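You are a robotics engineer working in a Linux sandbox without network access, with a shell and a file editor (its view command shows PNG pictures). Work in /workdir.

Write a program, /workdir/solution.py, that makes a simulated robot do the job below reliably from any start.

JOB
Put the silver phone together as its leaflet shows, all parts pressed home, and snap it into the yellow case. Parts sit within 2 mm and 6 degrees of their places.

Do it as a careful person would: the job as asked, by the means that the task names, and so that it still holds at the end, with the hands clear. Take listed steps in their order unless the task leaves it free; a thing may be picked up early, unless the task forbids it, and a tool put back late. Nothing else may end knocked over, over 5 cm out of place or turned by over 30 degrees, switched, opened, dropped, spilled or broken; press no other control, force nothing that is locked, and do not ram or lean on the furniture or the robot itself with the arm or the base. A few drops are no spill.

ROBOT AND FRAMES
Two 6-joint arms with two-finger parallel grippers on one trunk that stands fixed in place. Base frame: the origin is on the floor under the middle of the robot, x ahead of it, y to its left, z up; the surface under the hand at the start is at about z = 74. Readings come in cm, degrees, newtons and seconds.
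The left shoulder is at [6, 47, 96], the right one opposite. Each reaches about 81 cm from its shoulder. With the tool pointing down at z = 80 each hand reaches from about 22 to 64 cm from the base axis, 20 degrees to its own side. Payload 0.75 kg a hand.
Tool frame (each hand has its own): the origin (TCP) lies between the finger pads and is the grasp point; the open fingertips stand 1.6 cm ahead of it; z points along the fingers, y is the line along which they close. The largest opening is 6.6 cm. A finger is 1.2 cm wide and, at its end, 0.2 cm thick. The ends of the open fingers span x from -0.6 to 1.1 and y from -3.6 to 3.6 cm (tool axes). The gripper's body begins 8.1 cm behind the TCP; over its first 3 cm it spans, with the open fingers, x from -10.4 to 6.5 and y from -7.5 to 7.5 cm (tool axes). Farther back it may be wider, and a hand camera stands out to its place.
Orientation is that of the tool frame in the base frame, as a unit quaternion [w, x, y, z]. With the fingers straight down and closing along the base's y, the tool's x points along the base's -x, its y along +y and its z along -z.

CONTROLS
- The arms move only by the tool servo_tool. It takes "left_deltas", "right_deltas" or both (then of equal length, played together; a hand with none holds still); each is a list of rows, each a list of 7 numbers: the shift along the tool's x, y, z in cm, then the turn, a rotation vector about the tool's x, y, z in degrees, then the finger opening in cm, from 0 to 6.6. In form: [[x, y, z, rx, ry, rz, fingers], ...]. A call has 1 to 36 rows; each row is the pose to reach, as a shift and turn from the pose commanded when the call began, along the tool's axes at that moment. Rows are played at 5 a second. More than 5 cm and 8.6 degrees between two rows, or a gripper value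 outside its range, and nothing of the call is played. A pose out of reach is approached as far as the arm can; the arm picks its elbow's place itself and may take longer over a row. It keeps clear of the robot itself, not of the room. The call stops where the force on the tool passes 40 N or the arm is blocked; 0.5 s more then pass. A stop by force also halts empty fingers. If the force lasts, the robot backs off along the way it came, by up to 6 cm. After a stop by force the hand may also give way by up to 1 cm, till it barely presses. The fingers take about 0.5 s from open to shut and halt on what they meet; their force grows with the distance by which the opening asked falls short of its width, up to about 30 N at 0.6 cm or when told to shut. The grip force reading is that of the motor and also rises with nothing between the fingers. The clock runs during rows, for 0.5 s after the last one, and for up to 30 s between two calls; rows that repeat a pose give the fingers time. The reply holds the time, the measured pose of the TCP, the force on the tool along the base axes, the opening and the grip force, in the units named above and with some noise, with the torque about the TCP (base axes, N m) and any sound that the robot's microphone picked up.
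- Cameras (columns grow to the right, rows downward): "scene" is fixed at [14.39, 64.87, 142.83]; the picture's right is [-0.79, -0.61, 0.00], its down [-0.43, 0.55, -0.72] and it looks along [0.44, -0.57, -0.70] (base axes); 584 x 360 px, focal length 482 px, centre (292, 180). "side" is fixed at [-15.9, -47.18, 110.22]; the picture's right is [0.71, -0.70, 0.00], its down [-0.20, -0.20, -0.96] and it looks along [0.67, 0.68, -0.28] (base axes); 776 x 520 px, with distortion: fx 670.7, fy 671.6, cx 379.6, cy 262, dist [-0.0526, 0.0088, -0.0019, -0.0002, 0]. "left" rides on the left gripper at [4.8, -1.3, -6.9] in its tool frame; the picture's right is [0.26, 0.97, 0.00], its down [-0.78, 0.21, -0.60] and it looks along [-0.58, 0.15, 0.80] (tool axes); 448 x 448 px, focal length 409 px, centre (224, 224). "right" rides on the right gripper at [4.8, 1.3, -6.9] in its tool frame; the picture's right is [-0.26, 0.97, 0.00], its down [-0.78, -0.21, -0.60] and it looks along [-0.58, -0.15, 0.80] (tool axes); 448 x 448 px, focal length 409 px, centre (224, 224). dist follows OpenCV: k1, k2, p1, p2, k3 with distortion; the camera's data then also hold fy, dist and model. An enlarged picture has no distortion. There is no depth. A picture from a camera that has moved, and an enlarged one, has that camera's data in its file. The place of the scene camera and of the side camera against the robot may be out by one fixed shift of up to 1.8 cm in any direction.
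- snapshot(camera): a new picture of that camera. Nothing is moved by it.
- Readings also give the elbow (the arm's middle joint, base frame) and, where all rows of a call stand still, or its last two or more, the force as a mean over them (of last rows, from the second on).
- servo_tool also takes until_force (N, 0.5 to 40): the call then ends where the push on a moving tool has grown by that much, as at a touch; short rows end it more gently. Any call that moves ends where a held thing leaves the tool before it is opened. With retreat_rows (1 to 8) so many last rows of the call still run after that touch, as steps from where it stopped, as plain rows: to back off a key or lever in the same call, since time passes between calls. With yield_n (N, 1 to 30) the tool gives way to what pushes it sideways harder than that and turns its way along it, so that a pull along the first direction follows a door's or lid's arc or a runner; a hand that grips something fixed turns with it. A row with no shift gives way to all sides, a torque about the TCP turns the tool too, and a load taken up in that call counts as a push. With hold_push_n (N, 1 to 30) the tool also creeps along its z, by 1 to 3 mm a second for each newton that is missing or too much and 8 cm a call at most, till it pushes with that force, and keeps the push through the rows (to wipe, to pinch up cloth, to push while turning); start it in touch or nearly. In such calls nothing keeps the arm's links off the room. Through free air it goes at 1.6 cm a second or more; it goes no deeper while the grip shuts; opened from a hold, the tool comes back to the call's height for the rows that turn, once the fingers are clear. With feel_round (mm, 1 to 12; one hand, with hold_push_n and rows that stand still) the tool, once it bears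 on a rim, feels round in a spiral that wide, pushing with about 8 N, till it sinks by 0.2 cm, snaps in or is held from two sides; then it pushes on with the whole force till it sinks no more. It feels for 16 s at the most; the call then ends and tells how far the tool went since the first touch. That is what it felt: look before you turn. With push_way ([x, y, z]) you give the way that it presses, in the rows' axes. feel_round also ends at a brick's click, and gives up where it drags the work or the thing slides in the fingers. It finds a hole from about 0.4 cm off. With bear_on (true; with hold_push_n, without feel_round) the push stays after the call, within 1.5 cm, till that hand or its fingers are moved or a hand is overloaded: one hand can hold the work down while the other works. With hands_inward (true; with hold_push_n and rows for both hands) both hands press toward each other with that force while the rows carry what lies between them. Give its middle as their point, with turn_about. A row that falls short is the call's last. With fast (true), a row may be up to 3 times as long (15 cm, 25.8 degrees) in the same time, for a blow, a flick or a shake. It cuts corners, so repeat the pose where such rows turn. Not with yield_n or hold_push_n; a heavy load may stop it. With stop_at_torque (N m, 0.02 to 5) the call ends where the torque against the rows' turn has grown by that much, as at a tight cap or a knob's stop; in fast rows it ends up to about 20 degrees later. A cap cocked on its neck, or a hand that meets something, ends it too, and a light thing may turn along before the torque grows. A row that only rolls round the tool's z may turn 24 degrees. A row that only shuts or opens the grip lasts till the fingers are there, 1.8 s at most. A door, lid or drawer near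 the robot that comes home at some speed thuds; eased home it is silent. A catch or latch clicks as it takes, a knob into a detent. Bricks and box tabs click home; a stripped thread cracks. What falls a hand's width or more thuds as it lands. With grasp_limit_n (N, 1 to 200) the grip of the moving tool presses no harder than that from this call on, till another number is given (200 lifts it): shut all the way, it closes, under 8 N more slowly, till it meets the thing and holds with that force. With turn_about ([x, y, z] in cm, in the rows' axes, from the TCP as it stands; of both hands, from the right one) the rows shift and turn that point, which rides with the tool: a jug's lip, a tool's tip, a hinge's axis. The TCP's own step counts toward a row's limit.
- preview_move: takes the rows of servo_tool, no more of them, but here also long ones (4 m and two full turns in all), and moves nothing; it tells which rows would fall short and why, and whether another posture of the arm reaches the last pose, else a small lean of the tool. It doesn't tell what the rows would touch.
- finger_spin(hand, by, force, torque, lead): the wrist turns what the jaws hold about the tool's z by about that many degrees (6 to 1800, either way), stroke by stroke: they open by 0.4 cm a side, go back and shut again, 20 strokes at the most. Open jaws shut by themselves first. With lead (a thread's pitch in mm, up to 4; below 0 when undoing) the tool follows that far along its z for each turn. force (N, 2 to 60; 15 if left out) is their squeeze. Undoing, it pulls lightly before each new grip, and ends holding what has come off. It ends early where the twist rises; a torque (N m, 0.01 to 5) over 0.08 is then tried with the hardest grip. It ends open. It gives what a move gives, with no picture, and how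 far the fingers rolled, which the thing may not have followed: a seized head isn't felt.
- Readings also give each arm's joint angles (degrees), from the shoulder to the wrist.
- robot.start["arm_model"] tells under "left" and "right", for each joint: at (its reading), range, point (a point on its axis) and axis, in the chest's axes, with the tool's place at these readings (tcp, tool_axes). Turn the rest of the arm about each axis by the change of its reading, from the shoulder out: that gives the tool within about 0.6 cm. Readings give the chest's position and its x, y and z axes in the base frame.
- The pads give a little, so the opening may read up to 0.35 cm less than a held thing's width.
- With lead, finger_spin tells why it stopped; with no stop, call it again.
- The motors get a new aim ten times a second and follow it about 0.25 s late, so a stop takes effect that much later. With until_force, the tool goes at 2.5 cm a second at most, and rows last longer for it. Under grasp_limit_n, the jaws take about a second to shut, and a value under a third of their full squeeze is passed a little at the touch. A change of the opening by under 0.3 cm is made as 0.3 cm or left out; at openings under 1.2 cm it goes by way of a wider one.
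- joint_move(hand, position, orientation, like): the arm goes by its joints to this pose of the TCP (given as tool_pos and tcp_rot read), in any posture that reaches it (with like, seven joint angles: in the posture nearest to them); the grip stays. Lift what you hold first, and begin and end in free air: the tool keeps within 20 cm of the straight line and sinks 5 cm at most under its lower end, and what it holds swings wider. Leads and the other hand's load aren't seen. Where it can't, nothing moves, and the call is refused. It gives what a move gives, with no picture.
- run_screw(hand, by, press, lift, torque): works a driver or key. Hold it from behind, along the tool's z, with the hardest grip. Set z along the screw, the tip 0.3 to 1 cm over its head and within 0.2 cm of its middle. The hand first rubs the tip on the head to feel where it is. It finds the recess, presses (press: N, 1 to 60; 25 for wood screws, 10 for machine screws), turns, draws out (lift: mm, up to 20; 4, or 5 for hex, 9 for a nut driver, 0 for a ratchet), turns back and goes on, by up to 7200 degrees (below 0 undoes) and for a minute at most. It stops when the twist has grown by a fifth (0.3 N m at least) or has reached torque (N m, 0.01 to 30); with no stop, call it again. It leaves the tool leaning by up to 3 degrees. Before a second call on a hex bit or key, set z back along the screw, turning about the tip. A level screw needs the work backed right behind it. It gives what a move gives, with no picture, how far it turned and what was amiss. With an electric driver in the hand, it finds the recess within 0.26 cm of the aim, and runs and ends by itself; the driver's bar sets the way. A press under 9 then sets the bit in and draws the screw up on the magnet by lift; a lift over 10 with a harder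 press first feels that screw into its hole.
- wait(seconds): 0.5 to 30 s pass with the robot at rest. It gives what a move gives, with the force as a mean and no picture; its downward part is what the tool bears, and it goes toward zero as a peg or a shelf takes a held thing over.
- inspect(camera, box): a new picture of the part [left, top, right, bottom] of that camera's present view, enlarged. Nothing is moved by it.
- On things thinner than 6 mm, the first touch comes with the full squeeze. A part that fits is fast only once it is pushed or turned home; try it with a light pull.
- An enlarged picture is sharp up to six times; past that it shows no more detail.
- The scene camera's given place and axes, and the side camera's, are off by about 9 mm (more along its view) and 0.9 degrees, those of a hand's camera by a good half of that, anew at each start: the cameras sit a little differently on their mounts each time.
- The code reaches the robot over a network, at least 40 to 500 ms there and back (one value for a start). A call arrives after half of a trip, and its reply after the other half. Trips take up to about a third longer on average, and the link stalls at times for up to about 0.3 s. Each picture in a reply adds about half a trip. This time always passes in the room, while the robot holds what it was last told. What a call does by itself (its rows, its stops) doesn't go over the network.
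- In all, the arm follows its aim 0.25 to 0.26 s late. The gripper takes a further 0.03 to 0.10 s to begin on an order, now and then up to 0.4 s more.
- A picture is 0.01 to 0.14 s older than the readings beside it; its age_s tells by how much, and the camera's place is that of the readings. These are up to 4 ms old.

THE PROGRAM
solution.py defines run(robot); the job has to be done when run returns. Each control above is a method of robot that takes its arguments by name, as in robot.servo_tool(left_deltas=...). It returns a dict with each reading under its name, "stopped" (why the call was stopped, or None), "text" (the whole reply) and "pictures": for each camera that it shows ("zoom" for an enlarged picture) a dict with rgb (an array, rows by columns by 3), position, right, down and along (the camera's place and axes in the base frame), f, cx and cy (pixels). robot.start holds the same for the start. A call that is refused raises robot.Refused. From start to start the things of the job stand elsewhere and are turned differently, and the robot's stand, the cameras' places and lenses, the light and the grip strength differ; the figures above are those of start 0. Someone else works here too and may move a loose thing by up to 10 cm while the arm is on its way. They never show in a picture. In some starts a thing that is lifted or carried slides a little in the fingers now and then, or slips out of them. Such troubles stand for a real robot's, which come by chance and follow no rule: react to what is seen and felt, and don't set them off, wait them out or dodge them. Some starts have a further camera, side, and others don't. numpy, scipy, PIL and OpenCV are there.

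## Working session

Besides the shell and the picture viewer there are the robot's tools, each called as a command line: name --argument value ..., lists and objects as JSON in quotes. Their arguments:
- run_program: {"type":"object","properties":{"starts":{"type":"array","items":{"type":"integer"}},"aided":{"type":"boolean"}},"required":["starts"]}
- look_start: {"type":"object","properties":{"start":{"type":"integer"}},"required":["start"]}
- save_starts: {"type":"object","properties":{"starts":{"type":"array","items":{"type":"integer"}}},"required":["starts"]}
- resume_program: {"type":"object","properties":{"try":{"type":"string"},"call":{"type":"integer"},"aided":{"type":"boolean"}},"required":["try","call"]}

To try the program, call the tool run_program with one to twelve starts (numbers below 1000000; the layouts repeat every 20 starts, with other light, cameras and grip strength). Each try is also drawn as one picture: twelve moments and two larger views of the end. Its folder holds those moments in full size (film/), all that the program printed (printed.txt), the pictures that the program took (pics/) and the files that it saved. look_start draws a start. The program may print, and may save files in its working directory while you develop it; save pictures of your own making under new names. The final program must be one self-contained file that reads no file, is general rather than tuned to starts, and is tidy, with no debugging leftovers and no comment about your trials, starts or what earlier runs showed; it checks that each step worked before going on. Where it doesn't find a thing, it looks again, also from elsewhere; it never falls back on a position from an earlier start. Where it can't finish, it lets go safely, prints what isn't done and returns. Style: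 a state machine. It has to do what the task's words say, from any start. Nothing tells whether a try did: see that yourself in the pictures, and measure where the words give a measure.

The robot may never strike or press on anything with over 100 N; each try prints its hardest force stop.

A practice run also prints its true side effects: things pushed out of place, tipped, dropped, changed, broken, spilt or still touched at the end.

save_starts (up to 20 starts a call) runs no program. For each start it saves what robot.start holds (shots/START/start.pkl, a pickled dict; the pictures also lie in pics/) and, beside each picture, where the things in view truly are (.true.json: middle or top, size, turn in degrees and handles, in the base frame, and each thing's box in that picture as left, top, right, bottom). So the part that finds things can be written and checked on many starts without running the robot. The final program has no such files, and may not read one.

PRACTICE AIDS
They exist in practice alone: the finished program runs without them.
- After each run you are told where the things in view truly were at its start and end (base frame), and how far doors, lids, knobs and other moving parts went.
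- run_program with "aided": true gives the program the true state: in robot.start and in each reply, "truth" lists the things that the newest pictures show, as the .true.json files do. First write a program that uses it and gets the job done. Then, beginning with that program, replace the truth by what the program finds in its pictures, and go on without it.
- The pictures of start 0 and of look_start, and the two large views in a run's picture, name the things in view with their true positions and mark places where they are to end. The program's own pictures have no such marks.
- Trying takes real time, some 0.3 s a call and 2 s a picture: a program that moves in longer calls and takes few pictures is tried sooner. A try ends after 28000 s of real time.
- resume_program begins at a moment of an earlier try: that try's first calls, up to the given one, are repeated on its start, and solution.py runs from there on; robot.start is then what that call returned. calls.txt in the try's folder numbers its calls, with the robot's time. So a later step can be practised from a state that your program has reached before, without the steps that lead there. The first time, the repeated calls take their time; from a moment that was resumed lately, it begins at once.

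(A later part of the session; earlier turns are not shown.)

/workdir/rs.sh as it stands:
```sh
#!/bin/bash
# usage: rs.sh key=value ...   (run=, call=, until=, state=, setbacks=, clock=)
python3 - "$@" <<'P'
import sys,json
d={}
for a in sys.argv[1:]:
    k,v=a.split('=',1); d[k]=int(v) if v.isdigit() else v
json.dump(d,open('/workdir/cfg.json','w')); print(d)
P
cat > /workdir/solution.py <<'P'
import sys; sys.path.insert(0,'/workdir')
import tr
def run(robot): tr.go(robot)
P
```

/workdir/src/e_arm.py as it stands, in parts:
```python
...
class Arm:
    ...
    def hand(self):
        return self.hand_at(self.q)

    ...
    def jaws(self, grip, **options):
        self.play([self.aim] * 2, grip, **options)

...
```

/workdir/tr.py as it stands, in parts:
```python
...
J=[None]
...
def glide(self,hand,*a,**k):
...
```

run_program --starts '[1000,1001,1002,1003,1004,1005,1006,1007,1008,1009]' --aided false

```text
start 1000: the program ran to its end; ended at 995 s after 657 calls; force stops 0; side effects: none; picture: runs/090_start1000/film.png
truly, at the start (base frame, cm): yellow phone case middle [48.8, 7.9, 74.4], turned -98.0 degrees; earpiece speaker middle [36.5, 33.9, 75.5], turned 19.0 degrees; square loudspeaker middle [46.5, -13.7, 75.5], turned -113.0 degrees; vibration motor middle [45.4, -19.1, 75.5], turned -21.0 degrees; silver phone frame middle [34.5, 6.3, 74.3], turned -106.0 degrees; green logic board middle [47.4, 26.4, 75.4], turned -71.0 degrees; steel shield lid middle [47.0, 32.1, 75.4], turned -57.0 degrees; camera module middle [45.0, 36.7, 75.5], turned -80.0 degrees; blue charging board middle [48.3, -6.1, 75.2], turned 94.0 degrees; slim red battery middle [46.9, -4.6, 74.6], turned -10.0 degrees; black touch screen middle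 [54.8, -15.3, 75.4], turned -104.0 degrees; square parts board middle [42.2, 30.0, 74.6], turned -71.0 degrees; square parts board middle [51.4, -14.6, 74.6], turned -101.0 degrees; smartphone leaflet middle [67.1, 22.0, 87.3], turned -97.0 degrees
truly, at the end (base frame, cm): yellow phone case middle [48.8, 7.8, 74.4], turned -98.0 degrees; earpiece speaker middle [48.2, 13.1, 74.4], turned -98.0 degrees; square loudspeaker middle [49.6, 2.5, 74.5], turned 81.0 degrees; vibration motor middle [46.3, 2.9, 74.4], turned -98.0 degrees; silver phone frame middle [48.8, 7.8, 74.5], turned -98.0 degrees; green logic board middle [49.2, 10.7, 74.4], turned -98.0 degrees; steel shield lid middle [49.1, 10.7, 74.6], turned -99.0 degrees; camera module middle [50.7, 12.8, 74.5], turned -98.0 degrees; blue charging board middle [47.8, 2.7, 74.5], turned -97.0 degrees; slim red battery middle [48.6, 6.6, 74.5], turned -98.0 degrees; black touch screen middle [48.8, 7.8, 74.9], turned -98.0 degrees; square parts board middle [42.1, 30.0, 74.6], turned -71.0 degrees; blue silicone pad middle [42.0, -48.8, 75.4], turned -88.0 degrees; open red phone middle [50.2, -48.8, 75.6], turned -93.0 degrees; green lead middle [35.9, 60.5, 74.2]; green plug middle [47.2, 57.1, 74.5], turned -90.0 degrees
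Setback: stopped in row 5 (left hand): the held thing left the tool; the commanded pose is now the measured one
Pressed home: logic board
Pressed home: shield lid
Not yet in its seat: earpiece
Pressed home: earpiece
Pressed home: camera module
Setback: the fingers missed the charging board
Pressed home: charging board
Pressed home: vibration motor
Pressed home: loudspeaker
Pressed home: battery
Pressed home: screen
Pressed home: phone
The phone is put together and in its case.

start 1001: the program ran to its end; ended at 885 s after 613 calls; force stops 0; side effects: none; picture: runs/090_start1001/film.png
truly, at the start (base frame, cm): yellow phone case middle [51.6, -1.9, 74.4], turned 92.0 degrees; earpiece speaker middle [44.4, 30.2, 75.5], turned 2.0 degrees; square loudspeaker middle [30.2, -15.1, 75.5], turned -97.0 degrees; vibration motor middle [30.7, -20.5, 75.5], turned -5.0 degrees; silver phone frame middle [35.0, 9.3, 74.3], turned -96.0 degrees; green logic board middle [52.7, 20.0, 75.4], turned -88.0 degrees; steel shield lid middle [53.9, 25.5, 75.4], turned -74.0 degrees; camera module middle [53.4, 30.5, 75.5], turned -97.0 degrees; blue charging board middle [29.7, -9.6, 75.5], turned -77.0 degrees; slim red battery middle [33.7, 18.9, 74.6], turned -131.0 degrees; black touch screen middle [38.7, -14.3, 75.4], turned -88.0 degrees; square parts board middle [35.2, -14.6, 74.6], turned -85.0 degrees; square parts board middle [48.8, 24.8, 74.6], turned -88.0 degrees; smartphone leaflet middle [73.2, 6.3, 87.3], turned -83.0 degrees
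truly, at the end (base frame, cm): yellow phone case middle [34.0, 19.3, 74.4], turned 92.0 degrees; earpiece speaker middle [35.5, 14.2, 74.5], turned 92.0 degrees; square loudspeaker middle [32.3, 24.5, 74.5], turned -89.0 degrees; vibration motor middle [35.6, 24.6, 74.5], turned 94.0 degrees; silver phone frame middle [34.0, 19.3, 74.5], turned 92.0 degrees; green logic board middle [34.1, 16.4, 74.4], turned 92.0 degrees; steel shield lid middle [34.2, 16.4, 74.6], turned 92.0 degrees; camera module middle [33.0, 14.1, 74.5], turned 92.0 degrees; blue charging board middle [34.0, 24.5, 74.5], turned 94.0 degrees; slim red battery middle [34.0, 20.6, 74.5], turned 92.0 degrees; black touch screen middle [34.0, 19.3, 74.9], turned 92.0 degrees; square parts board middle [35.2, -14.6, 74.6], turned -85.0 degrees; green lead middle [35.9, 55.5, 74.2]; square parts board middle [48.8, 24.9, 74.6], turned -88.0 degrees; blue silicone pad middle [42.0, -53.8, 75.4], turned -88.0 degrees; green plug middle [47.2, 52.1, 74.5], turned -90.0 degrees
Pressed home: logic board
Pressed home: shield lid
Pressed home: earpiece
Pressed home: camera module
Pressed home: charging board
Pressed home: vibration motor
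Pressed home: loudspeaker
Pressed home: battery
Pressed home: screen
Pressed home: phone
The phone is put together and in its case.

start 1002: the program ran to its end; ended at 867 s after 602 calls; force stops 0; side effects: none; picture: runs/090_start1002/film.png
truly, at the start (base frame, cm): yellow phone case middle [37.8, -0.3, 74.4], turned -79.0 degrees; earpiece speaker middle [22.9, 24.0, 75.5], turned 23.0 degrees; square loudspeaker middle [26.9, -23.8, 75.5], turned -79.0 degrees; vibration motor middle [29.1, -28.9, 75.5], turned 13.0 degrees; silver phone frame middle [27.9, -0.6, 74.3], turned -94.0 degrees; green logic board middle [34.4, 17.5, 75.4], turned -67.0 degrees; steel shield lid middle [33.5, 23.1, 75.4], turned -53.0 degrees; camera module middle [31.2, 27.5, 75.5], turned -76.0 degrees; blue charging board middle [24.8, -18.8, 75.5], turned -59.0 degrees; slim red battery middle [40.8, 2.6, 75.0], turned -69.0 degrees; black touch screen middle [34.7, -20.5, 75.4], turned -70.0 degrees; square parts board middle [31.5, -21.8, 74.6], turned -67.0 degrees; square parts board middle [28.9, 20.6, 74.6], turned -67.0 degrees; smartphone leaflet middle [62.3, -4.1, 87.3], turned -104.0 degrees
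truly, at the end (base frame, cm): yellow phone case middle [37.8, -0.2, 74.4], turned -79.0 degrees; earpiece speaker middle [35.6, 4.6, 74.4], turned -79.0 degrees; square loudspeaker middle [40.3, -5.0, 74.5], turned 101.0 degrees; vibration motor middle [37.0, -5.7, 74.4], turned -79.0 degrees; silver phone frame middle [37.8, -0.2, 74.5], turned -79.0 degrees; green logic board middle [37.2, 2.6, 74.4], turned -79.0 degrees; steel shield lid middle [37.1, 2.6, 74.6], turned -76.0 degrees; camera module middle [38.0, 5.1, 74.5], turned -79.0 degrees; blue charging board middle [38.6, -5.4, 74.5], turned -78.0 degrees; slim red battery middle [38.0, -1.5, 74.5], turned -79.0 degrees; black touch screen middle [37.8, -0.2, 74.9], turned -79.0 degrees; square parts board middle [31.5, -21.8, 74.6], turned -67.0 degrees; square parts board middle [28.8, 20.7, 74.6], turned -66.0 degrees; green plug middle [37.2, 47.1, 74.5], turned -90.0 degrees; green lead middle [25.9, 50.5, 74.2]; green plug middle [37.2, 53.9, 74.5], turned -90.0 degrees
Pressed home: logic board
Pressed home: shield lid
Pressed home: earpiece
Pressed home: camera module
Pressed home: charging board
Pressed home: vibration motor
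Pressed home: loudspeaker
Pressed home: battery
Pressed home: screen
Pressed home: phone
The phone is put together and in its case.

start 1003: the program ran to its end; ended at 954 s after 537 calls; force stops 0; side effects: none; picture: runs/090_start1003/film.png
truly, at the start (base frame, cm): yellow phone case middle [51.4, -5.6, 74.4], turned -43.0 degrees; earpiece speaker middle [33.5, 21.8, 75.5], turned 16.0 degrees; square loudspeaker middle [40.1, -29.4, 75.5], turned -98.0 degrees; vibration motor middle [40.5, -34.9, 75.5], turned -6.0 degrees; silver phone frame middle [37.8, -6.8, 74.3], turned -90.0 degrees; green logic board middle [44.1, 14.0, 75.4], turned -74.0 degrees; steel shield lid middle [44.0, 19.6, 75.4], turned -60.0 degrees; camera module middle [42.2, 24.3, 75.5], turned -83.0 degrees; blue charging board middle [39.7, -23.9, 75.5], turned -78.0 degrees; slim red battery middle [40.9, 8.8, 74.6], turned 12.0 degrees; black touch screen middle [48.6, -28.8, 75.4], turned -89.0 degrees; square parts board middle [45.1, -29.0, 74.6], turned -86.0 degrees; square parts board middle [39.1, 17.7, 74.6], turned -74.0 degrees; smartphone leaflet middle [73.3, -6.6, 87.3], turned -98.0 degrees
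truly, at the end (base frame, cm): yellow phone case middle [40.3, -14.7, 74.4], turned -4.0 degrees; earpiece speaker middle [35.0, -15.6, 74.4], turned -4.0 degrees; square loudspeaker middle [45.6, -13.5, 74.5], turned -4.0 degrees; vibration motor middle [45.3, -16.8, 74.4], turned -4.0 degrees; silver phone frame middle [40.3, -14.7, 74.5], turned -4.0 degrees; green logic board middle [37.4, -14.5, 74.4], turned -4.0 degrees; steel shield lid middle [37.4, -14.6, 74.6], turned -4.0 degrees; camera module middle [35.2, -13.1, 74.5], turned -5.0 degrees; blue charging board middle [45.4, -15.3, 74.5], turned -4.0 degrees; slim red battery middle [41.6, -14.8, 74.5], turned -4.0 degrees; black touch screen middle [40.3, -14.7, 74.9], turned -4.0 degrees; green lead middle [35.9, 45.5, 74.2]; square parts board middle [45.1, -29.0, 74.6], turned -86.0 degrees; square parts board middle [39.0, 17.8, 74.6], turned -74.0 degrees; green plug middle [47.1, 42.1, 74.5], turned -90.0 degrees; green plug middle [47.1, 48.9, 74.5], turned -90.0 degrees
Pressed home: logic board
Pressed home: shield lid
Pressed home: earpiece
Pressed home: camera module
Pressed home: charging board
Pressed home: vibration motor
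Pressed home: loudspeaker
Pressed home: battery
Pressed home: screen
Pressed home: phone
The phone is put together and in its case.

start 1004: the program ran to its end; ended at 865 s after 594 calls; force stops 0; side effects: none; picture: runs/090_start1004/film.png
truly, at the start (base frame, cm): yellow phone case middle [50.7, -6.8, 74.7], turned 151.0 degrees; earpiece speaker middle [40.1, 15.0, 75.5], turned 0.0 degrees; square loudspeaker middle [41.0, -33.9, 75.5], turned -112.0 degrees; vibration motor middle [40.0, -39.3, 75.5], turned -20.0 degrees; silver phone frame middle [36.3, -16.1, 74.3], turned -84.0 degrees; green logic board middle [48.1, 4.5, 75.4], turned -90.0 degrees; steel shield lid middle [49.5, 10.0, 75.4], turned -76.0 degrees; camera module middle [49.1, 15.0, 75.5], turned -99.0 degrees; blue charging board middle [41.9, -28.5, 75.5], turned -92.0 degrees; slim red battery middle [52.5, -1.6, 74.5], turned 72.0 degrees; black touch screen middle [49.3, -35.4, 75.4], turned -103.0 degrees; square parts board middle [44.3, 9.5, 74.6], turned -90.0 degrees; square parts board middle [45.9, -34.8, 74.6], turned -100.0 degrees
truly, at the end (base frame, cm): yellow phone case middle [41.4, -13.3, 74.4], turned 151.0 degrees; earpiece speaker middle [46.5, -14.8, 74.4], turned 151.0 degrees; square loudspeaker middle [36.1, -12.1, 74.5], turned 151.0 degrees; vibration motor middle [37.7, -9.2, 74.5], turned 150.0 degrees; silver phone frame middle [41.4, -13.3, 74.5], turned 151.0 degrees; green logic board middle [43.9, -14.8, 74.4], turned 151.0 degrees; steel shield lid middle [43.9, -14.7, 74.6], turned 151.0 degrees; camera module middle [45.2, -17.0, 74.5], turned 150.0 degrees; blue charging board middle [36.9, -10.6,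 74.5], turned 150.0 degrees; slim red battery middle [40.2, -12.7, 74.5], turned 151.0 degrees; black touch screen middle [41.4, -13.3, 74.9], turned 151.0 degrees; green lead middle [35.9, 40.5, 74.2]; square parts board middle [45.8, -34.8, 74.6], turned -100.0 degrees; green plug middle [47.2, 37.1, 74.5], turned -90.0 degrees; green plug middle [47.2, 43.9, 74.5], turned -90.0 degrees; white plug middle [46.9, 52.1, 74.4], turned -90.0 degrees
Pressed home: logic board
Pressed home: shield lid
Pressed home: earpiece
Pressed home: camera module
Pressed home: charging board
Pressed home: vibration motor
Pressed home: loudspeaker
Pressed home: battery
Pressed home: screen
Pressed home: phone
The phone is put together and in its case.

start 1005: the program ran to its end; ended at 1193 s after 894 calls; force stops 0; side effects: none; picture: runs/090_start1005/film.png
truly, at the start (base frame, cm): yellow phone case middle [56.6, -5.9, 74.4], turned -89.0 degrees; earpiece speaker middle [46.4, 24.8, 75.5], turned -7.0 degrees; square loudspeaker middle [48.2, -24.3, 75.5], turned -120.0 degrees; vibration motor middle [46.5, -29.5, 75.5], turned -28.0 degrees; silver phone frame middle [43.5, -5.2, 74.3], turned -110.0 degrees; green logic board middle [53.1, 13.4, 75.4], turned -97.0 degrees; steel shield lid middle [55.2, 18.7, 75.4], turned -83.0 degrees; camera module middle [55.4, 23.7, 75.5], turned -106.0 degrees; blue charging board middle [50.0, -19.1, 75.5], turned -100.0 degrees; slim red battery middle [36.1, 11.1, 74.2], turned -158.0 degrees; black touch screen middle [56.3, -26.9, 75.4], turned -111.0 degrees; square parts board middle [53.0, -25.8, 74.6], turned -108.0 degrees; square parts board middle [49.9, 18.9, 74.6], turned -97.0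 degrees; blue silicone pad middle [47.0, -63.8, 75.4], turned -88.0 degrees; open red phone middle [55.2, -63.8, 75.6], turned -93.0 degrees
truly, at the end (base frame, cm): yellow phone case middle [56.6, -5.9, 74.4], turned -89.0 degrees; earpiece speaker middle [32.1, 2.7, 74.3], turned 88.0 degrees; square loudspeaker middle [34.5, -7.7, 74.3], turned 88.0 degrees; vibration motor middle [31.2, -7.6, 74.3], turned -94.0 degrees; silver phone frame middle [33.2, -2.4, 74.3], turned -92.0 degrees; green logic board middle [33.3, 0.5, 74.3], turned -92.0 degrees; steel shield lid middle [33.2, 0.5, 74.5], turned -92.0 degrees; camera module middle [34.7, 2.7, 74.3], turned -91.0 degrees; blue charging board middle [32.8, -7.6, 74.3], turned -90.0 degrees; slim red battery middle [33.2, -3.7, 74.3], turned -92.0 degrees; black touch screen middle [22.0, 2.4, 4.7], turned 11.0 degrees; green lead middle [40.9, 45.5, 74.2]; green plug middle [52.2, 42.1, 74.5], turned -90.0 degrees; square parts board middle [49.9, 18.9, 74.6], turned -97.0 degrees; square parts board middle [53.0, -25.8, 74.6], turned -108.0 degrees; green plug middle [52.2, 48.9, 74.5], turned -90.0 degrees
Pressed home: logic board
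Pressed home: shield lid
Setback: stopped in row 1 (left hand): the held thing left the tool; the commanded pose is now the measured one
Not yet in its seat: earpiece
Setback: stopped in row 3 (left hand): the held thing left the tool; the commanded pose is now the measured one
Not yet in its seat: earpiece
Pressed home: earpiece
Pressed home: camera module
Pressed home: charging board
Pressed home: vibration motor
Pressed home: loudspeaker
Pressed home: battery
Setback: stopped in row 16 (right hand): the held thing left the tool; the commanded pose is now the measured one
Setback: the screen isn't where it was
Not yet in its seat: screen
Setback: there is no way to move the screen
Not yet in its seat: screen
Setback: there is no way to move the screen
Setback: the screen isn't where it was
Not yet in its seat: screen
Setback: there is no way to move the screen
Not yet in its seat: screen
Setback: there is no way to move the screen
Not yet in its seat: screen
Setback: there is no way to move the screen
Not yet in its seat: screen
Setback: there is no way to move the screen
Not done: screen, phone

start 1006: the program ran to its end; ended at 838 s after 542 calls; force stops 0; side effects: none; picture: runs/090_start1006/film.png
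truly, at the start (base frame, cm): yellow phone case middle [52.9, 3.9, 74.4], turned -93.0 degrees; earpiece speaker middle [40.8, 30.6, 75.5], turned -18.0 degrees; square loudspeaker middle [40.3, -14.5, 75.5], turned -119.0 degrees; vibration motor middle [38.7, -19.8, 75.5], turned -27.0 degrees; silver phone frame middle [41.8, 3.6, 74.3], turned -105.0 degrees; green logic board middle [45.1, 18.2, 75.4], turned -108.0 degrees; steel shield lid middle [48.2, 23.0, 75.4], turned -94.0 degrees; camera module middle [49.3, 27.8, 75.5], turned -117.0 degrees; blue charging board middle [41.9, -9.3, 75.5], turned -99.0 degrees; slim red battery middle [55.8, 6.5, 75.1], turned -159.0 degrees; black touch screen middle [48.4, -17.0, 75.4], turned -110.0 degrees; square parts board middle [43.1, 24.1, 74.6], turned -108.0 degrees; square parts board middle [45.1, -16.0, 74.6], turned -107.0 degrees; smartphone leaflet middle [73.6, -5.0, 87.3], turned -91.0 degrees
truly, at the end (base frame, cm): yellow phone case middle [39.6, 39.1, 74.4], turned -13.0 degrees; earpiece speaker middle [34.3, 39.0, 74.4], turned -13.0 degrees; square loudspeaker middle [45.0, 39.4, 74.5], turned 167.0 degrees; vibration motor middle [44.3, 36.2, 74.5], turned -14.0 degrees; silver phone frame middle [39.6, 39.1, 74.5], turned -13.0 degrees; green logic board middle [36.8, 39.8, 74.4], turned -13.0 degrees; steel shield lid middle [36.8, 39.7, 74.6], turned -13.0 degrees; camera module middle [34.9, 41.5, 74.5], turned -12.0 degrees; blue charging board middle [44.6, 37.7, 74.5], turned -14.0 degrees; slim red battery middle [40.9, 38.8, 74.5], turned -13.0 degrees; black touch screen middle [39.6, 39.1, 74.9], turned -13.0 degrees; square parts board middle [43.1, 24.1, 74.6], turned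 -108.0 degrees; green lead middle [40.9, 55.5, 74.2]; square parts board middle [45.1, -16.0, 74.6], turned -107.0 degrees; blue silicone pad middle [47.0, -53.8, 75.4], turned -88.0 degrees; green plug middle [52.2, 52.1, 74.5], turned -90.0 degrees
Pressed home: logic board
Pressed home: shield lid
Pressed home: earpiece
Pressed home: camera module
Pressed home: charging board
Pressed home: vibration motor
Pressed home: loudspeaker
Pressed home: battery
Pressed home: screen
Pressed home: phone
The phone is put together and in its case.

start 1007: the program ran to its end; ended at 1090 s after 806 calls; force stops 0; side effects: none; picture: runs/090_start1007/film.png
truly, at the start (base frame, cm): yellow phone case middle [51.9, -0.3, 74.4], turned -65.0 degrees; earpiece speaker middle [41.1, 28.0, 75.5], turned 8.0 degrees; square loudspeaker middle [39.9, -23.2, 75.5], turned -109.0 degrees; vibration motor middle [39.3, -28.7, 75.5], turned -17.0 degrees; silver phone frame middle [36.1, -2.5, 74.3], turned -86.0 degrees; green logic board middle [50.5, 18.7, 75.4], turned -82.0 degrees; steel shield lid middle [51.1, 24.4, 75.4], turned -68.0 degrees; camera module middle [50.0, 29.2, 75.5], turned -91.0 degrees; blue charging board middle [40.6, -17.8, 75.5], turned -89.0 degrees; slim red battery middle [51.8, 6.3, 75.1], turned -178.0 degrees; black touch screen middle [48.4, -24.3, 75.4], turned -100.0 degrees; square parts board middle [46.0, 23.1, 74.6], turned -82.0 degrees; square parts board middle [44.9, -23.9, 74.6], turned -97.0 degrees; smartphone leaflet middle [69.8, 8.4, 87.3], turned -91.0 degrees
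truly, at the end (base frame, cm): yellow phone case middle [51.9, -0.3, 74.4], turned -65.0 degrees; earpiece speaker middle [41.1, 28.0, 75.5], turned 8.0 degrees; square loudspeaker middle [39.9, -23.2, 75.5], turned -109.0 degrees; vibration motor middle [39.3, -28.7, 75.5], turned -17.0 degrees; silver phone frame middle [30.7, -0.1, 74.3], turned -86.0 degrees; green logic board middle [30.5, 2.8, 74.3], turned -87.0 degrees; steel shield lid middle [35.1, 6.2, 74.1], turned -53.0 degrees; camera module middle [50.0, 29.2, 75.5], turned -91.0 degrees; blue charging board middle [40.6, -17.8, 75.5], turned -89.0 degrees; slim red battery middle [51.8, 6.3, 75.1], turned -178.0 degrees; black touch screen middle [48.4, -24.3, 75.4], turned -100.0 degrees; green lead middle [35.9, 50.5, 74.2]; square parts board middle [44.9, -23.9, 74.6], turned -97.0 degrees; square parts board middle [46.0, 23.1, 74.6], turned -82.0 degrees; green plug middle [47.2, 47.1, 74.5], turned -90.0 degrees; blue silicone pad middle [42.0, -58.8, 75.4], turned -88.0 degrees
Pressed home: logic board
Setback: stopped in row 12 (left hand): the held thing left the tool; the commanded pose is now the measured one
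Brushing over the spot where it may stand: shield lid
Brushing over the spot where it may stand: shield lid
Brushing over the spot where it may stand: shield lid
Setback: the shield lid is nowhere to be seen
Setback: the shield lid is nowhere to be seen
Not done: shield lid, earpiece, camera module, charging board, vibration motor, loudspeaker, battery, screen, phone

start 1008: the program ran to its end; ended at 782 s after 543 calls; force stops 0; side effects: none; picture: runs/090_start1008/film.png
truly, at the start (base frame, cm): yellow phone case middle [54.5, -4.5, 74.4], turned -92.0 degrees; earpiece speaker middle [43.3, 24.4, 75.5], turned -16.0 degrees; square loudspeaker middle [44.0, -30.0, 75.5], turned -94.0 degrees; vibration motor middle [44.7, -35.4, 75.5], turned -2.0 degrees; silver phone frame middle [44.3, -3.4, 74.3], turned -77.0 degrees; green logic board middle [48.0, 12.1, 75.4], turned -106.0 degrees; steel shield lid middle [50.9, 17.0, 75.4], turned -92.0 degrees; camera module middle [51.9, 21.9, 75.5], turned -115.0 degrees; blue charging board middle [43.2, -24.5, 75.5], turned -74.0 degrees; slim red battery middle [47.6, -19.9, 74.6], turned 66.0 degrees; black touch screen middle [52.4, -28.8, 75.4], turned -85.0 degrees; square parts board middle [48.9, -29.3, 74.6], turned -82.0 degrees; square parts board middle [45.8, 18.0, 74.6], turned -106.0 degrees; blue silicone pad middle [47.0, -63.8, 75.4], turned -88.0 degrees; open red phone middle [55.2, -63.8, 75.6], turned -93.0 degrees; smartphone leaflet middle [76.0, -2.9, 87.3], turned -71.0 degrees
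truly, at the end (base frame, cm): yellow phone case middle [34.1, -16.6, 74.4], turned -92.0 degrees; earpiece speaker middle [33.0, -11.4, 74.5], turned -92.0 degrees; square loudspeaker middle [35.4, -21.8, 74.5], turned -92.0 degrees; vibration motor middle [32.1, -21.6, 74.4], turned -93.0 degrees; silver phone frame middle [34.1, -16.6, 74.5], turned -92.0 degrees; green logic board middle [34.2, -13.7, 74.4], turned -92.0 degrees; steel shield lid middle [34.1, -13.7, 74.6], turned -92.0 degrees; camera module middle [35.5, -11.5, 74.5], turned -93.0 degrees; blue charging board middle [33.6, -21.7, 74.5], turned -92.0 degrees; slim red battery middle [34.0, -17.9, 74.5], turned -92.0 degrees; black touch screen middle [34.1, -16.6, 74.9], turned -92.0 degrees; green lead middle [40.9, 45.5, 74.2]; square parts board middle [48.9, -29.3, 74.6], turned -82.0 degrees; square parts board middle [45.8, 18.0, 74.6], turned -106.0 degrees; green plug middle [52.1, 42.1, 74.5], turned -90.0 degrees; blue silicone pad middle [47.0, -63.8, 75.4], turned -88.0 degrees
Pressed home: logic board
Pressed home: shield lid
Pressed home: earpiece
Pressed home: camera module
Pressed home: charging board
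Pressed home: vibration motor
Pressed home: loudspeaker
Pressed home: battery
Pressed home: screen
Pressed home: phone
The phone is put together and in its case.

start 1009: the program ran to its end; ended at 825 s after 599 calls; force stops 0; side effects: none; picture: runs/090_start1009/film.png
truly, at the start (base frame, cm): yellow phone case middle [48.3, -5.9, 74.4], turned -89.0 degrees; earpiece speaker middle [39.8, 19.7, 75.5], turned -5.0 degrees; square loudspeaker middle [40.3, -29.3, 75.5], turned -77.0 degrees; vibration motor middle [42.6, -34.3, 75.5], turned 15.0 degrees; silver phone frame middle [29.4, -6.4, 74.3], turned -80.0 degrees; green logic board middle [46.8, 8.5, 75.4], turned -95.0 degrees; steel shield lid middle [48.7, 13.9, 75.4], turned -81.0 degrees; camera module middle [48.8, 18.9, 75.5], turned -104.0 degrees; blue charging board middle [38.0, -24.3, 75.5], turned -57.0 degrees; slim red battery middle [55.4, 30.1, 74.2], turned 77.0 degrees; black touch screen middle [48.0, -25.7, 75.4], turned -68.0 degrees; square parts board middle [43.5, 13.8, 74.6], turned -95.0 degrees; square parts board middle [44.8, -27.2, 74.6], turned -65.0 degrees; open red phone middle [45.2, -63.8, 75.6], turned -93.0 degrees; smartphone leaflet middle [68.5, -8.0, 87.3], turned -89.0 degrees; blue silicone pad middle [37.0, -63.8, 75.4], turned -88.0 degrees
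truly, at the end (base frame, cm): yellow phone case middle [48.3, -5.9, 74.4], turned -89.0 degrees; earpiece speaker middle [47.0, -0.8, 74.4], turned -90.0 degrees; square loudspeaker middle [49.9, -11.1, 74.5], turned -89.0 degrees; vibration motor middle [46.6, -11.1, 74.4], turned -89.0 degrees; silver phone frame middle [48.3, -5.9, 74.5], turned -89.0 degrees; green logic board middle [48.3, -3.0, 74.4], turned -90.0 degrees; steel shield lid middle [48.2, -3.0, 74.6], turned -90.0 degrees; camera module middle [49.5, -0.8, 74.5], turned -89.0 degrees; blue charging board middle [48.2, -11.1, 74.5], turned -90.0 degrees; slim red battery middle [48.3, -7.2, 74.5], turned -89.0 degrees; black touch screen middle [48.3, -5.9, 74.9], turned -89.0 degrees; green lead middle [30.9, 45.5, 74.2]; green plug middle [42.2, 42.1, 74.5], turned -90.0 degrees; square parts board middle [44.8, -27.2, 74.6], turned -65.0 degrees; green plug middle [42.2, 48.9, 74.5], turned -90.0 degrees; square parts board middle [43.5, 13.8, 74.6], turned -95.0 degrees
Pressed home: logic board
Pressed home: shield lid
Setback: stopped in row 13 (left hand): the held thing left the tool; the commanded pose is now the measured one
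Pressed home: earpiece
Pressed home: camera module
Pressed home: charging board
Pressed home: vibration motor
Pressed home: loudspeaker
Pressed home: battery
Pressed home: screen
Pressed home: phone
The phone is put together and in its case.
```

View /workdir/runs/090_start1005/film.png

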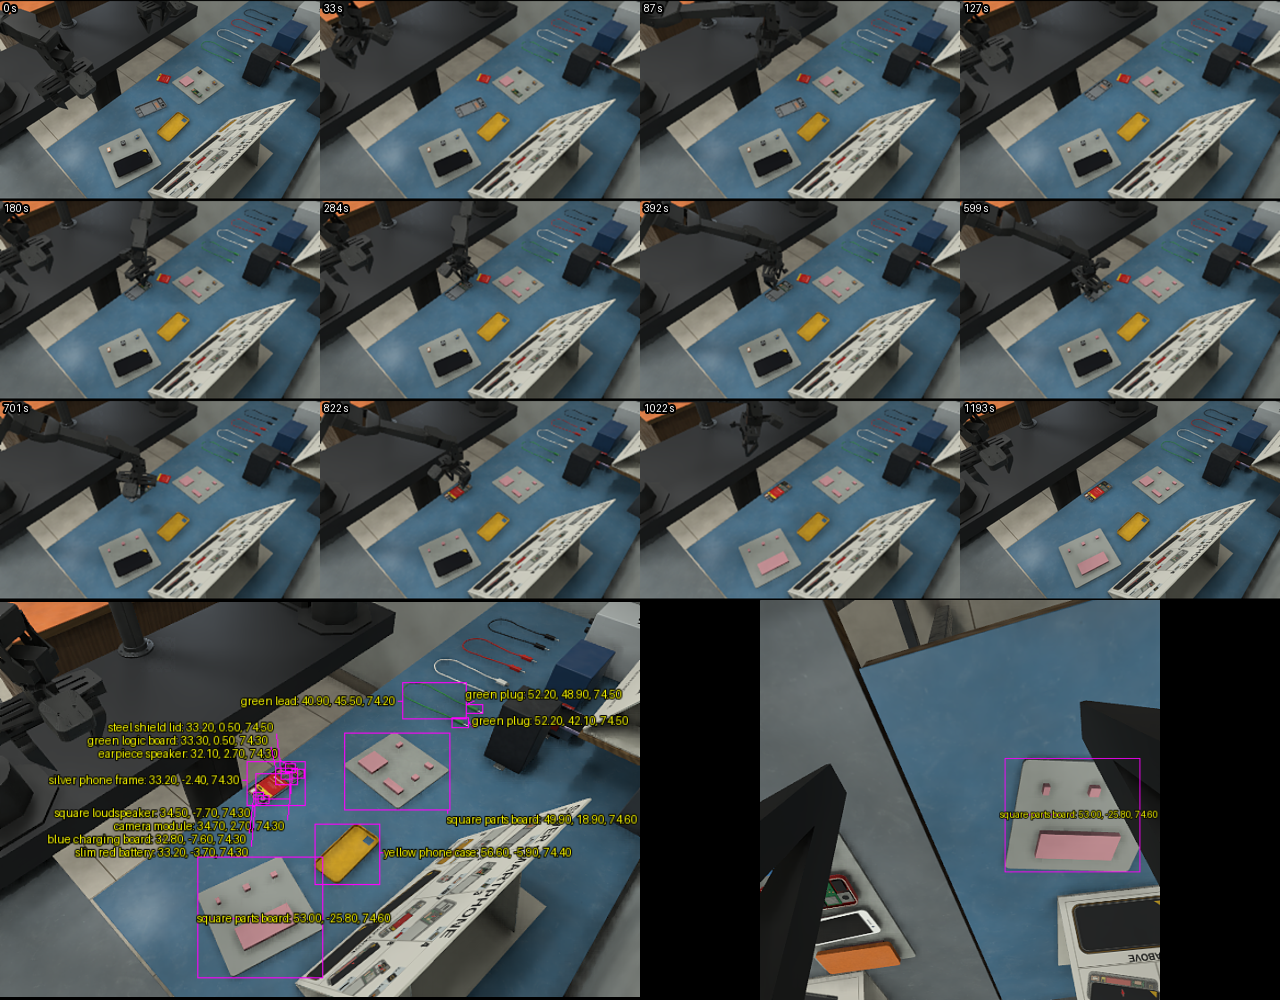

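```bash
cd /workdir && cp solution.py old/solution_090.py; ./rs.sh until="search shield" steps=2
```

```text
{'until': 'search shield', 'steps': 2}
```

run_program --starts '[1007]' --aided true

```text
start 1007: the program ran to its end; ended at 234 s after 166 calls; force stops 0; side effects: none; picture: runs/091_start1007/film.png
truly, at the start (base frame, cm): yellow phone case middle [51.9, -0.3, 74.4], turned -65.0 degrees; earpiece speaker middle [41.1, 28.0, 75.5], turned 8.0 degrees; square loudspeaker middle [39.9, -23.2, 75.5], turned -109.0 degrees; vibration motor middle [39.3, -28.7, 75.5], turned -17.0 degrees; silver phone frame middle [36.1, -2.5, 74.3], turned -86.0 degrees; green logic board middle [50.5, 18.7, 75.4], turned -82.0 degrees; steel shield lid middle [51.1, 24.4, 75.4], turned -68.0 degrees; camera module middle [50.0, 29.2, 75.5], turned -91.0 degrees; blue charging board middle [40.6, -17.8, 75.5], turned -89.0 degrees; slim red battery middle [51.8, 6.3, 75.1], turned -178.0 degrees; black touch screen middle [48.4, -24.3, 75.4], turned -100.0 degrees; square parts board middle [46.0, 23.1, 74.6], turned -82.0 degrees; square parts board middle [44.9, -23.9, 74.6], turned -97.0 degrees; smartphone leaflet middle [69.8, 8.4, 87.3], turned -91.0 degrees
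truly, at the end (base frame, cm): yellow phone case middle [51.9, -0.3, 74.4], turned -65.0 degrees; earpiece speaker middle [41.1, 28.0, 75.5], turned 8.0 degrees; square loudspeaker middle [39.9, -23.2, 75.5], turned -109.0 degrees; vibration motor middle [39.3, -28.7, 75.5], turned -17.0 degrees; silver phone frame middle [30.5, -0.2, 74.3], turned -85.0 degrees; green logic board middle [30.3, 2.7, 74.3], turned -86.0 degrees; steel shield lid middle [30.2, 2.7, 74.5], turned -86.0 degrees; camera module middle [50.0, 29.2, 75.5], turned -91.0 degrees; blue charging board middle [40.6, -17.8, 75.5], turned -89.0 degrees; slim red battery middle [51.8, 6.3, 75.1], turned -178.0 degrees; black touch screen middle [48.4, -24.3, 75.4], turned -100.0 degrees; square parts board middle [46.0, 23.1, 74.6], turned -82.0 degrees; square parts board middle [44.9, -23.9, 74.6], turned -97.0 degrees; blue silicone pad middle [42.0, -58.8, 75.4], turned -88.0 degrees; smartphone leaflet middle [69.8, 8.4, 87.3], turned -91.0 degrees; open red phone middle [50.2, -58.8, 75.6], turned -93.0 degrees
Pressed home: logic board
Pressed home: shield lid
stopped by cfg
calls 166 pics 67 clock 234
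```

```bash
cd /workdir && grep -n "LOWER shield\|GRASP shield" runs/091_start1007/log.txt; cat src/g_find.py; sed -n 150,275p src/b_vision.py
```

```text
77:[127] t=179 GRASP shield
85:[139] t=196 LOWER shield


# ---------------------------------------------------------------- finding things in a hand's pictures

ADRIFT = np.array([1.5, 1.5, 0.8, 8, 8, 6])     # how little is known of a thing that may lie on others
FLAT = np.array([1.5, 1.5, 0.03, 0.1, 0.1, 6])  # and of one that lies flat on something known


def camera_of(picture):
    return picture.arm.hand_at(picture.q) @ picture.arm.mount


def middle_of(picture):
    """The spot of the table in the middle of the picture."""
    C = camera_of(picture)
    return C[:3, 3] + C[:3, 2] * (TABLE - C[2, 3]) / C[2, 2]


def refine(picture, shape, guess, spread, reach):
    """Fits the shape from this guess, whose edges may be 'reach' cm out."""
    finest = max(0.02, 1.5 * guess[2, 3] / picture.f)
    steps = max(3, math.ceil(math.log(max(reach, finest) / finest) / math.log(1.7)) + 1)
    return fit([picture], shape, guess, spread, np.geomspace(max(reach, finest), finest, steps))


def hunt(picture, thing, plane, half, swing, lifts, spread, count=3, coarse=1.0, shape=None):
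    """Fits of the thing, the best first, within 'half' cm and 'swing' degrees of a pose on or near a plane (base frame)."""
    shape, plane = shape or thing.shape, inv(camera_of(picture)) @ plane
    cell = coarse * max(0.04 + 0.012 * thing.size.max() * min(1, half / 3), 1.6 * norm(plane[:3, 3]) / picture.f)
    step = math.degrees(3.5 * cell / norm(thing.size[:2]))
    swing = min(swing, thing.turns / 2)
    yaws = np.linspace(-swing, swing, 2 * math.ceil(swing / step) + 1)
    seeds = [seed for lift in lifts for seed in search(picture, shape, plane @ pose((0, 0, lift)), half, yaws, cell, count)]
    seeds.sort(key=lambda seed: -seed[0])
    fits = [refine(picture, shape, T, spread, 2.5 * cell) for _, T in seeds[:count + len(lifts) // 2] if T[2, 3] > 3]
    return sorted(fits, key=lambda found: -found.merit)


def is_plain(picture, thing, T, border, shades):
    """Whether the top of the thing at this pose (camera axes), but for a border, is of one colour to within so many shades."""
    view, clear = from_above(picture, T @ pose((0, 0, thing.size[2])), thing.size[:2].min() / 2 - border, 0.05)
    return clear.mean() > 0.5 and cv2.medianBlur(view, 5)[clear].std(0).max() < shades


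def strange_corners(picture, things, plane, half, cell):
    """A map, on this plane, of the corners that the picture shows away from the outlines of these things."""
    view = inv(camera_of(picture))
    band = math.ceil(0.6 * picture.f / norm((view @ plane)[:3, 3]))
    for thing in things:
        for outline, share in itertools.product(thing.outlines, (0, 0.5, 1)):
            pixels = picture.project(carry(view @ thing.T, np.insert(outline.corners, 2, share * outline.z, axis=1)))
            cv2.polylines(picture.clear, [np.round(pixels).clip(-2e4, 2e4).astype(np.int32)], True, 0, band)
    top, clear = from_above(picture, view @ plane, half, cell)
    gx, gy = np.gradient(cv2.medianBlur(top, 5), axis=(1, 0))
    sharp = clear[..., None] * np.clip((np.hypot(gx, gy) - 8) / 8, 0, 1) / (gx * gx + gy * gy + 1)
    xx, yy, xy = [cv2.GaussianBlur((sharp * product).mean(2), (0, 0), 0.6 / cell) for product in (gx * gx, gy * gy, gx * gy)]
    return ((xx + yy) / 2 - np.hypot((xx - yy) / 2, xy)).T


def right_way_round(picture, thing, found, spread):
    """The best of the ways in which the thing's outline could lie there."""
    square = thing.size[0] < 1.4 * thing.size[1] and thing.size[1] < 1.4 * thing.size[0]
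    turns = [turn for turn in range(0, thing.turns, 90 if square else 180) if turn]
    twins = [refine(picture, thing.shape, found.T @ flat(0, 0, 0, turn), spread, 0.12) for turn in turns]
    as_before = lambda twin: thing.T is not None and not thing.half_seen and abs(yaw_of(inv(thing.T) @ camera_of(picture) @ twin.T)) < 45
    return max([found] + twins, key=lambda twin: twin.merit + 0.04 * as_before(twin))
    return pixels + shift[:, None] * across, across, peaks[i, best], span


@dataclass
class Fit:
    T: np.ndarray       # the thing in the camera's axes
    score: float        # share of the edges in view that were found where they belong
    seen: float         # share of the edges that are in view
    info: np.ndarray    # inverse covariance of a nudge of T, from the pictures alone
    pull: np.ndarray    # that matrix times the nudge that the pictures alone would ask for
    found: np.ndarray   # for each edge point: 1 found, 0 missing, nan out of view

    @property
    def merit(self):
        return self.score * min(1.0, 0.4 + self.seen)


def fuse(first, second):
    """The pose that best agrees with two fits, which are given in the same axes."""
    pull = first.pull + second.pull + second.info @ between(first.T, second.T)
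    return nudge(first.T, np.linalg.solve(first.info + second.info + np.diag([4, 4, 4, 0.01, 0.01, 0.01]), pull))


def edges_of(pictures, shape, T, reach, use=None):
    """For each picture: the shape's points in view, where their edges were found, and how sure that is."""
    points, visible = shape.seen_from(inv(T)[:3, 3])
    if use is not None:
        visible = visible & use
    inside = carry(T, points)
    for picture in pictures:
        i = np.flatnonzero(visible & picture.shows(picture.project(inside)) & (inside[:, 2] > 2))
        if len(i):
            pixels, across, contrast, span = find_edges(picture, inside[i], shape.along[i] @ T[:3, :3].T,
                                                        shape.out[i] @ T[:3, :3].T, shape.key[i], reach)
            sure = np.clip((contrast - 4) / 12, 0, 1) * picture.shows(pixels)
            yield picture, i, points[i], pixels, across, sure, span


def fit(pictures, shape, guess, spread, reaches=(0.3, 0.15, 0.07, 0.03, 0.015), use=None, start=None):
    """Lays the shape over pictures taken from one place. 'spread' tells how far the guess may be out."""
    T = (guess if start is None else start).copy()
    prior = np.diag(1 / np.square(spread))
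    found = np.full(len(shape.top), np.nan)
    for reach in reaches:
        views = list(edges_of(pictures, shape, T, reach, use))
        for round_ in range(5):
            info, pull = np.zeros((6, 6)), np.zeros(6)
            found[:] = np.nan
            for picture, i, points, pixels, across, sure, span in views:
                inside = carry(T, points)
                miss = np.einsum("ij,ij->i", pixels - picture.project(inside), across)
                slope = np.c_[across, -np.einsum("ij,ij->i", across, inside[:, :2]) / inside[:, 2]]
                slope = slope * (picture.f / inside[:, 2:]) @ T[:3, :3]
                J = np.c_[slope, np.radians(np.cross(points, slope))]
                scale = max(0.35, span * (0.5, 0.35, 0.25, 0.18, 0.18)[round_])
                w = shape.weight[i] * sure / (1 + (miss / scale) ** 2) ** 2 / (1.5 * scale) ** 2
                info += J.T @ (w[:, None] * J)
                pull += J.T @ (w * miss)
                near = np.abs(miss) < np.maximum(0.9, 0.02 * picture.f / inside[:, 2])
                found[i] = np.fmax(found[i], near * sure)
            step = np.linalg.solve(info + prior, pull + prior @ between(T, guess))
            T, pull = nudge(T, step), pull - info @ step
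    shown = ~np.isnan(found)
    score = np.average(found[shown], weights=shape.weight[shown]) if shown.any() else 0.0
    return Fit(T, float(score), float(shape.weight[shown].sum() / shape.weight.sum()), info, pull, found)


def from_above(picture, plane, half, cell):
    """The picture as a map of the x-y plane of 'plane' (camera axes), and which cells of it are in view."""
    n = 2 * int(half / cell) + 1
    K = np.array([[picture.f, 0, picture.centre[0]], [0, picture.f, picture.centre[1]], [0, 0, 1]])
    H = K @ plane[:3, [0, 1, 3]] @ np.array([[cell, 0, -(n // 2) * cell], [0, cell, -(n // 2) * cell], [0, 0, 1]])
    level = max(0, round(math.log2(0.7 * cell * picture.f / max(plane[2, 3], 8))))
    flags = cv2.INTER_LINEAR | cv2.WARP_INVERSE_MAP
    view = cv2.warpPerspective(picture.blurred(level), H, (n, n), flags=flags, borderMode=cv2.BORDER_REPLICATE)
    clear = cv2.warpPerspective(picture.clear * 255, H, (n, n), flags=flags) > 250
    v, u = np.mgrid[:n, :n]
    return view, clear & (H[2, 0] * u + H[2, 1] * v + H[2, 2] > 2)


def search(picture, shape, plane, half, yaws, cell, count=3, use=None):
    """Poses on 'plane' (camera axes), within 'half' cm of its origin, at which the shape's edges match best."""
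    eye = inv(plane)[:3, 3]
    level = float(np.median(shape.top[:, 2]))
    pad = int((np.linalg.norm(shape.top[:, :2], axis=1).max() + 1) / cell) + 2
    n = 2 * int(half / cell) + 1
    view, clear = from_above(picture, plane @ pose((0, 0, level)), (n // 2 + pad + 0.5) * cell, cell)
    clear = cv2.erode(clear.astype(np.uint8), np.ones((3, 3), np.uint8))
    gx, gy = cv2.Sobel(view, cv2.CV_32F, 1, 0) / 4, cv2.Sobel(view, cv2.CV_32F, 0, 1) / 4
    maps = {}

    def response(key, sector):
        sector %= 12 if key == 0 else 24
        if (key, sector) not in maps:
            c, s = math.cos(sector * math.pi / 12), math.sin(sector * math.pi / 12)
            if key == 0:
                size = np.sqrt((gx * gx + gy * gy).mean(2))
                part = np.sqrt(np.square(c * gx + s * gy).mean(2))
            else:
                x, y = gx @ WEIGHTS[key], gy @ WEIGHTS[key]
                size, part = np.hypot(x, y), np.maximum(-(c * x + s * y), 0)
            match = ((part / (size + 1e-3)) ** 8 * size / (size + 12) * clear).astype(np.float32)
            maps[key, sector] = 0.5 * (match + cv2.dilate(match, np.ones((3, 3), np.uint8))) + 0.15 * (1 - clear)
        return maps[key, sector]

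    best, best_yaw = np.zeros((n, n), np.float32), np.zeros((n, n), np.float32)
    for yaw in yaws:
        turn = flat(0, 0, 0, yaw)
        points, visible = shape.seen_from(carry(inv(turn), eye))
        i = np.flatnonzero(visible if use is None else visible & use)
        i = i[np.linspace(0, len(i) - 1, min(len(i), 130)).astype(int)]
        points, out = carry(turn, points[i]), shape.out[i] @ turn[:3, :3].T
        spots = points[:, :2] + (points[:, :2] - eye[:2]) * (points[:, 2:] - level) / (eye[2] - points[:, 2:])
        spots = np.round(spots / cell).astype(int).clip(-pad, pad) + pad
        sectors = np.round(np.arctan2(out[:, 1], out[:, 0]) * 12 / math.pi).astype(int)
        total = np.zeros((n, n), np.float32)
        for (u, v), key, sector, w in zip(spots, shape.key[i], sectors, shape.weight[i] / shape.weight[i].sum()):
            total += np.float32(w) * response(key, sector)[v:v + n, u:u + n]
        best_yaw[total > best] = yaw
        best = np.maximum(best, total)
    results = []
    for _ in range(count):
        v, u = np.unravel_index(np.argmax(best), best.shape)
        results.append((float(best[v, u]), plane @ flat((u - n // 2) * cell, (v - n // 2) * cell, 0, best_yaw[v, u])))
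        cv2.circle(best, (int(u), int(v)), max(2, pad // 5), 0, -1)
    return results
```

```bash
cd /workdir && cat > patch.py <<'E'
J[0]=job; arm=job.arm
h=arm.hand.copy(); h[:2,3]=(36.5,9.5); arm.glide(h,stride=3); arm.jaws(arm.opening+.9); arm.jaws(0)
E
./rs.sh run=091_start1007 call=139 state=back_off setbacks=4 steps=1 until="topple shield" views=1
```

```text
{'run': '091_start1007', 'call': 139, 'state': 'back_off', 'setbacks': 4, 'steps': 1, 'until': 'topple shield', 'views': 1}
```

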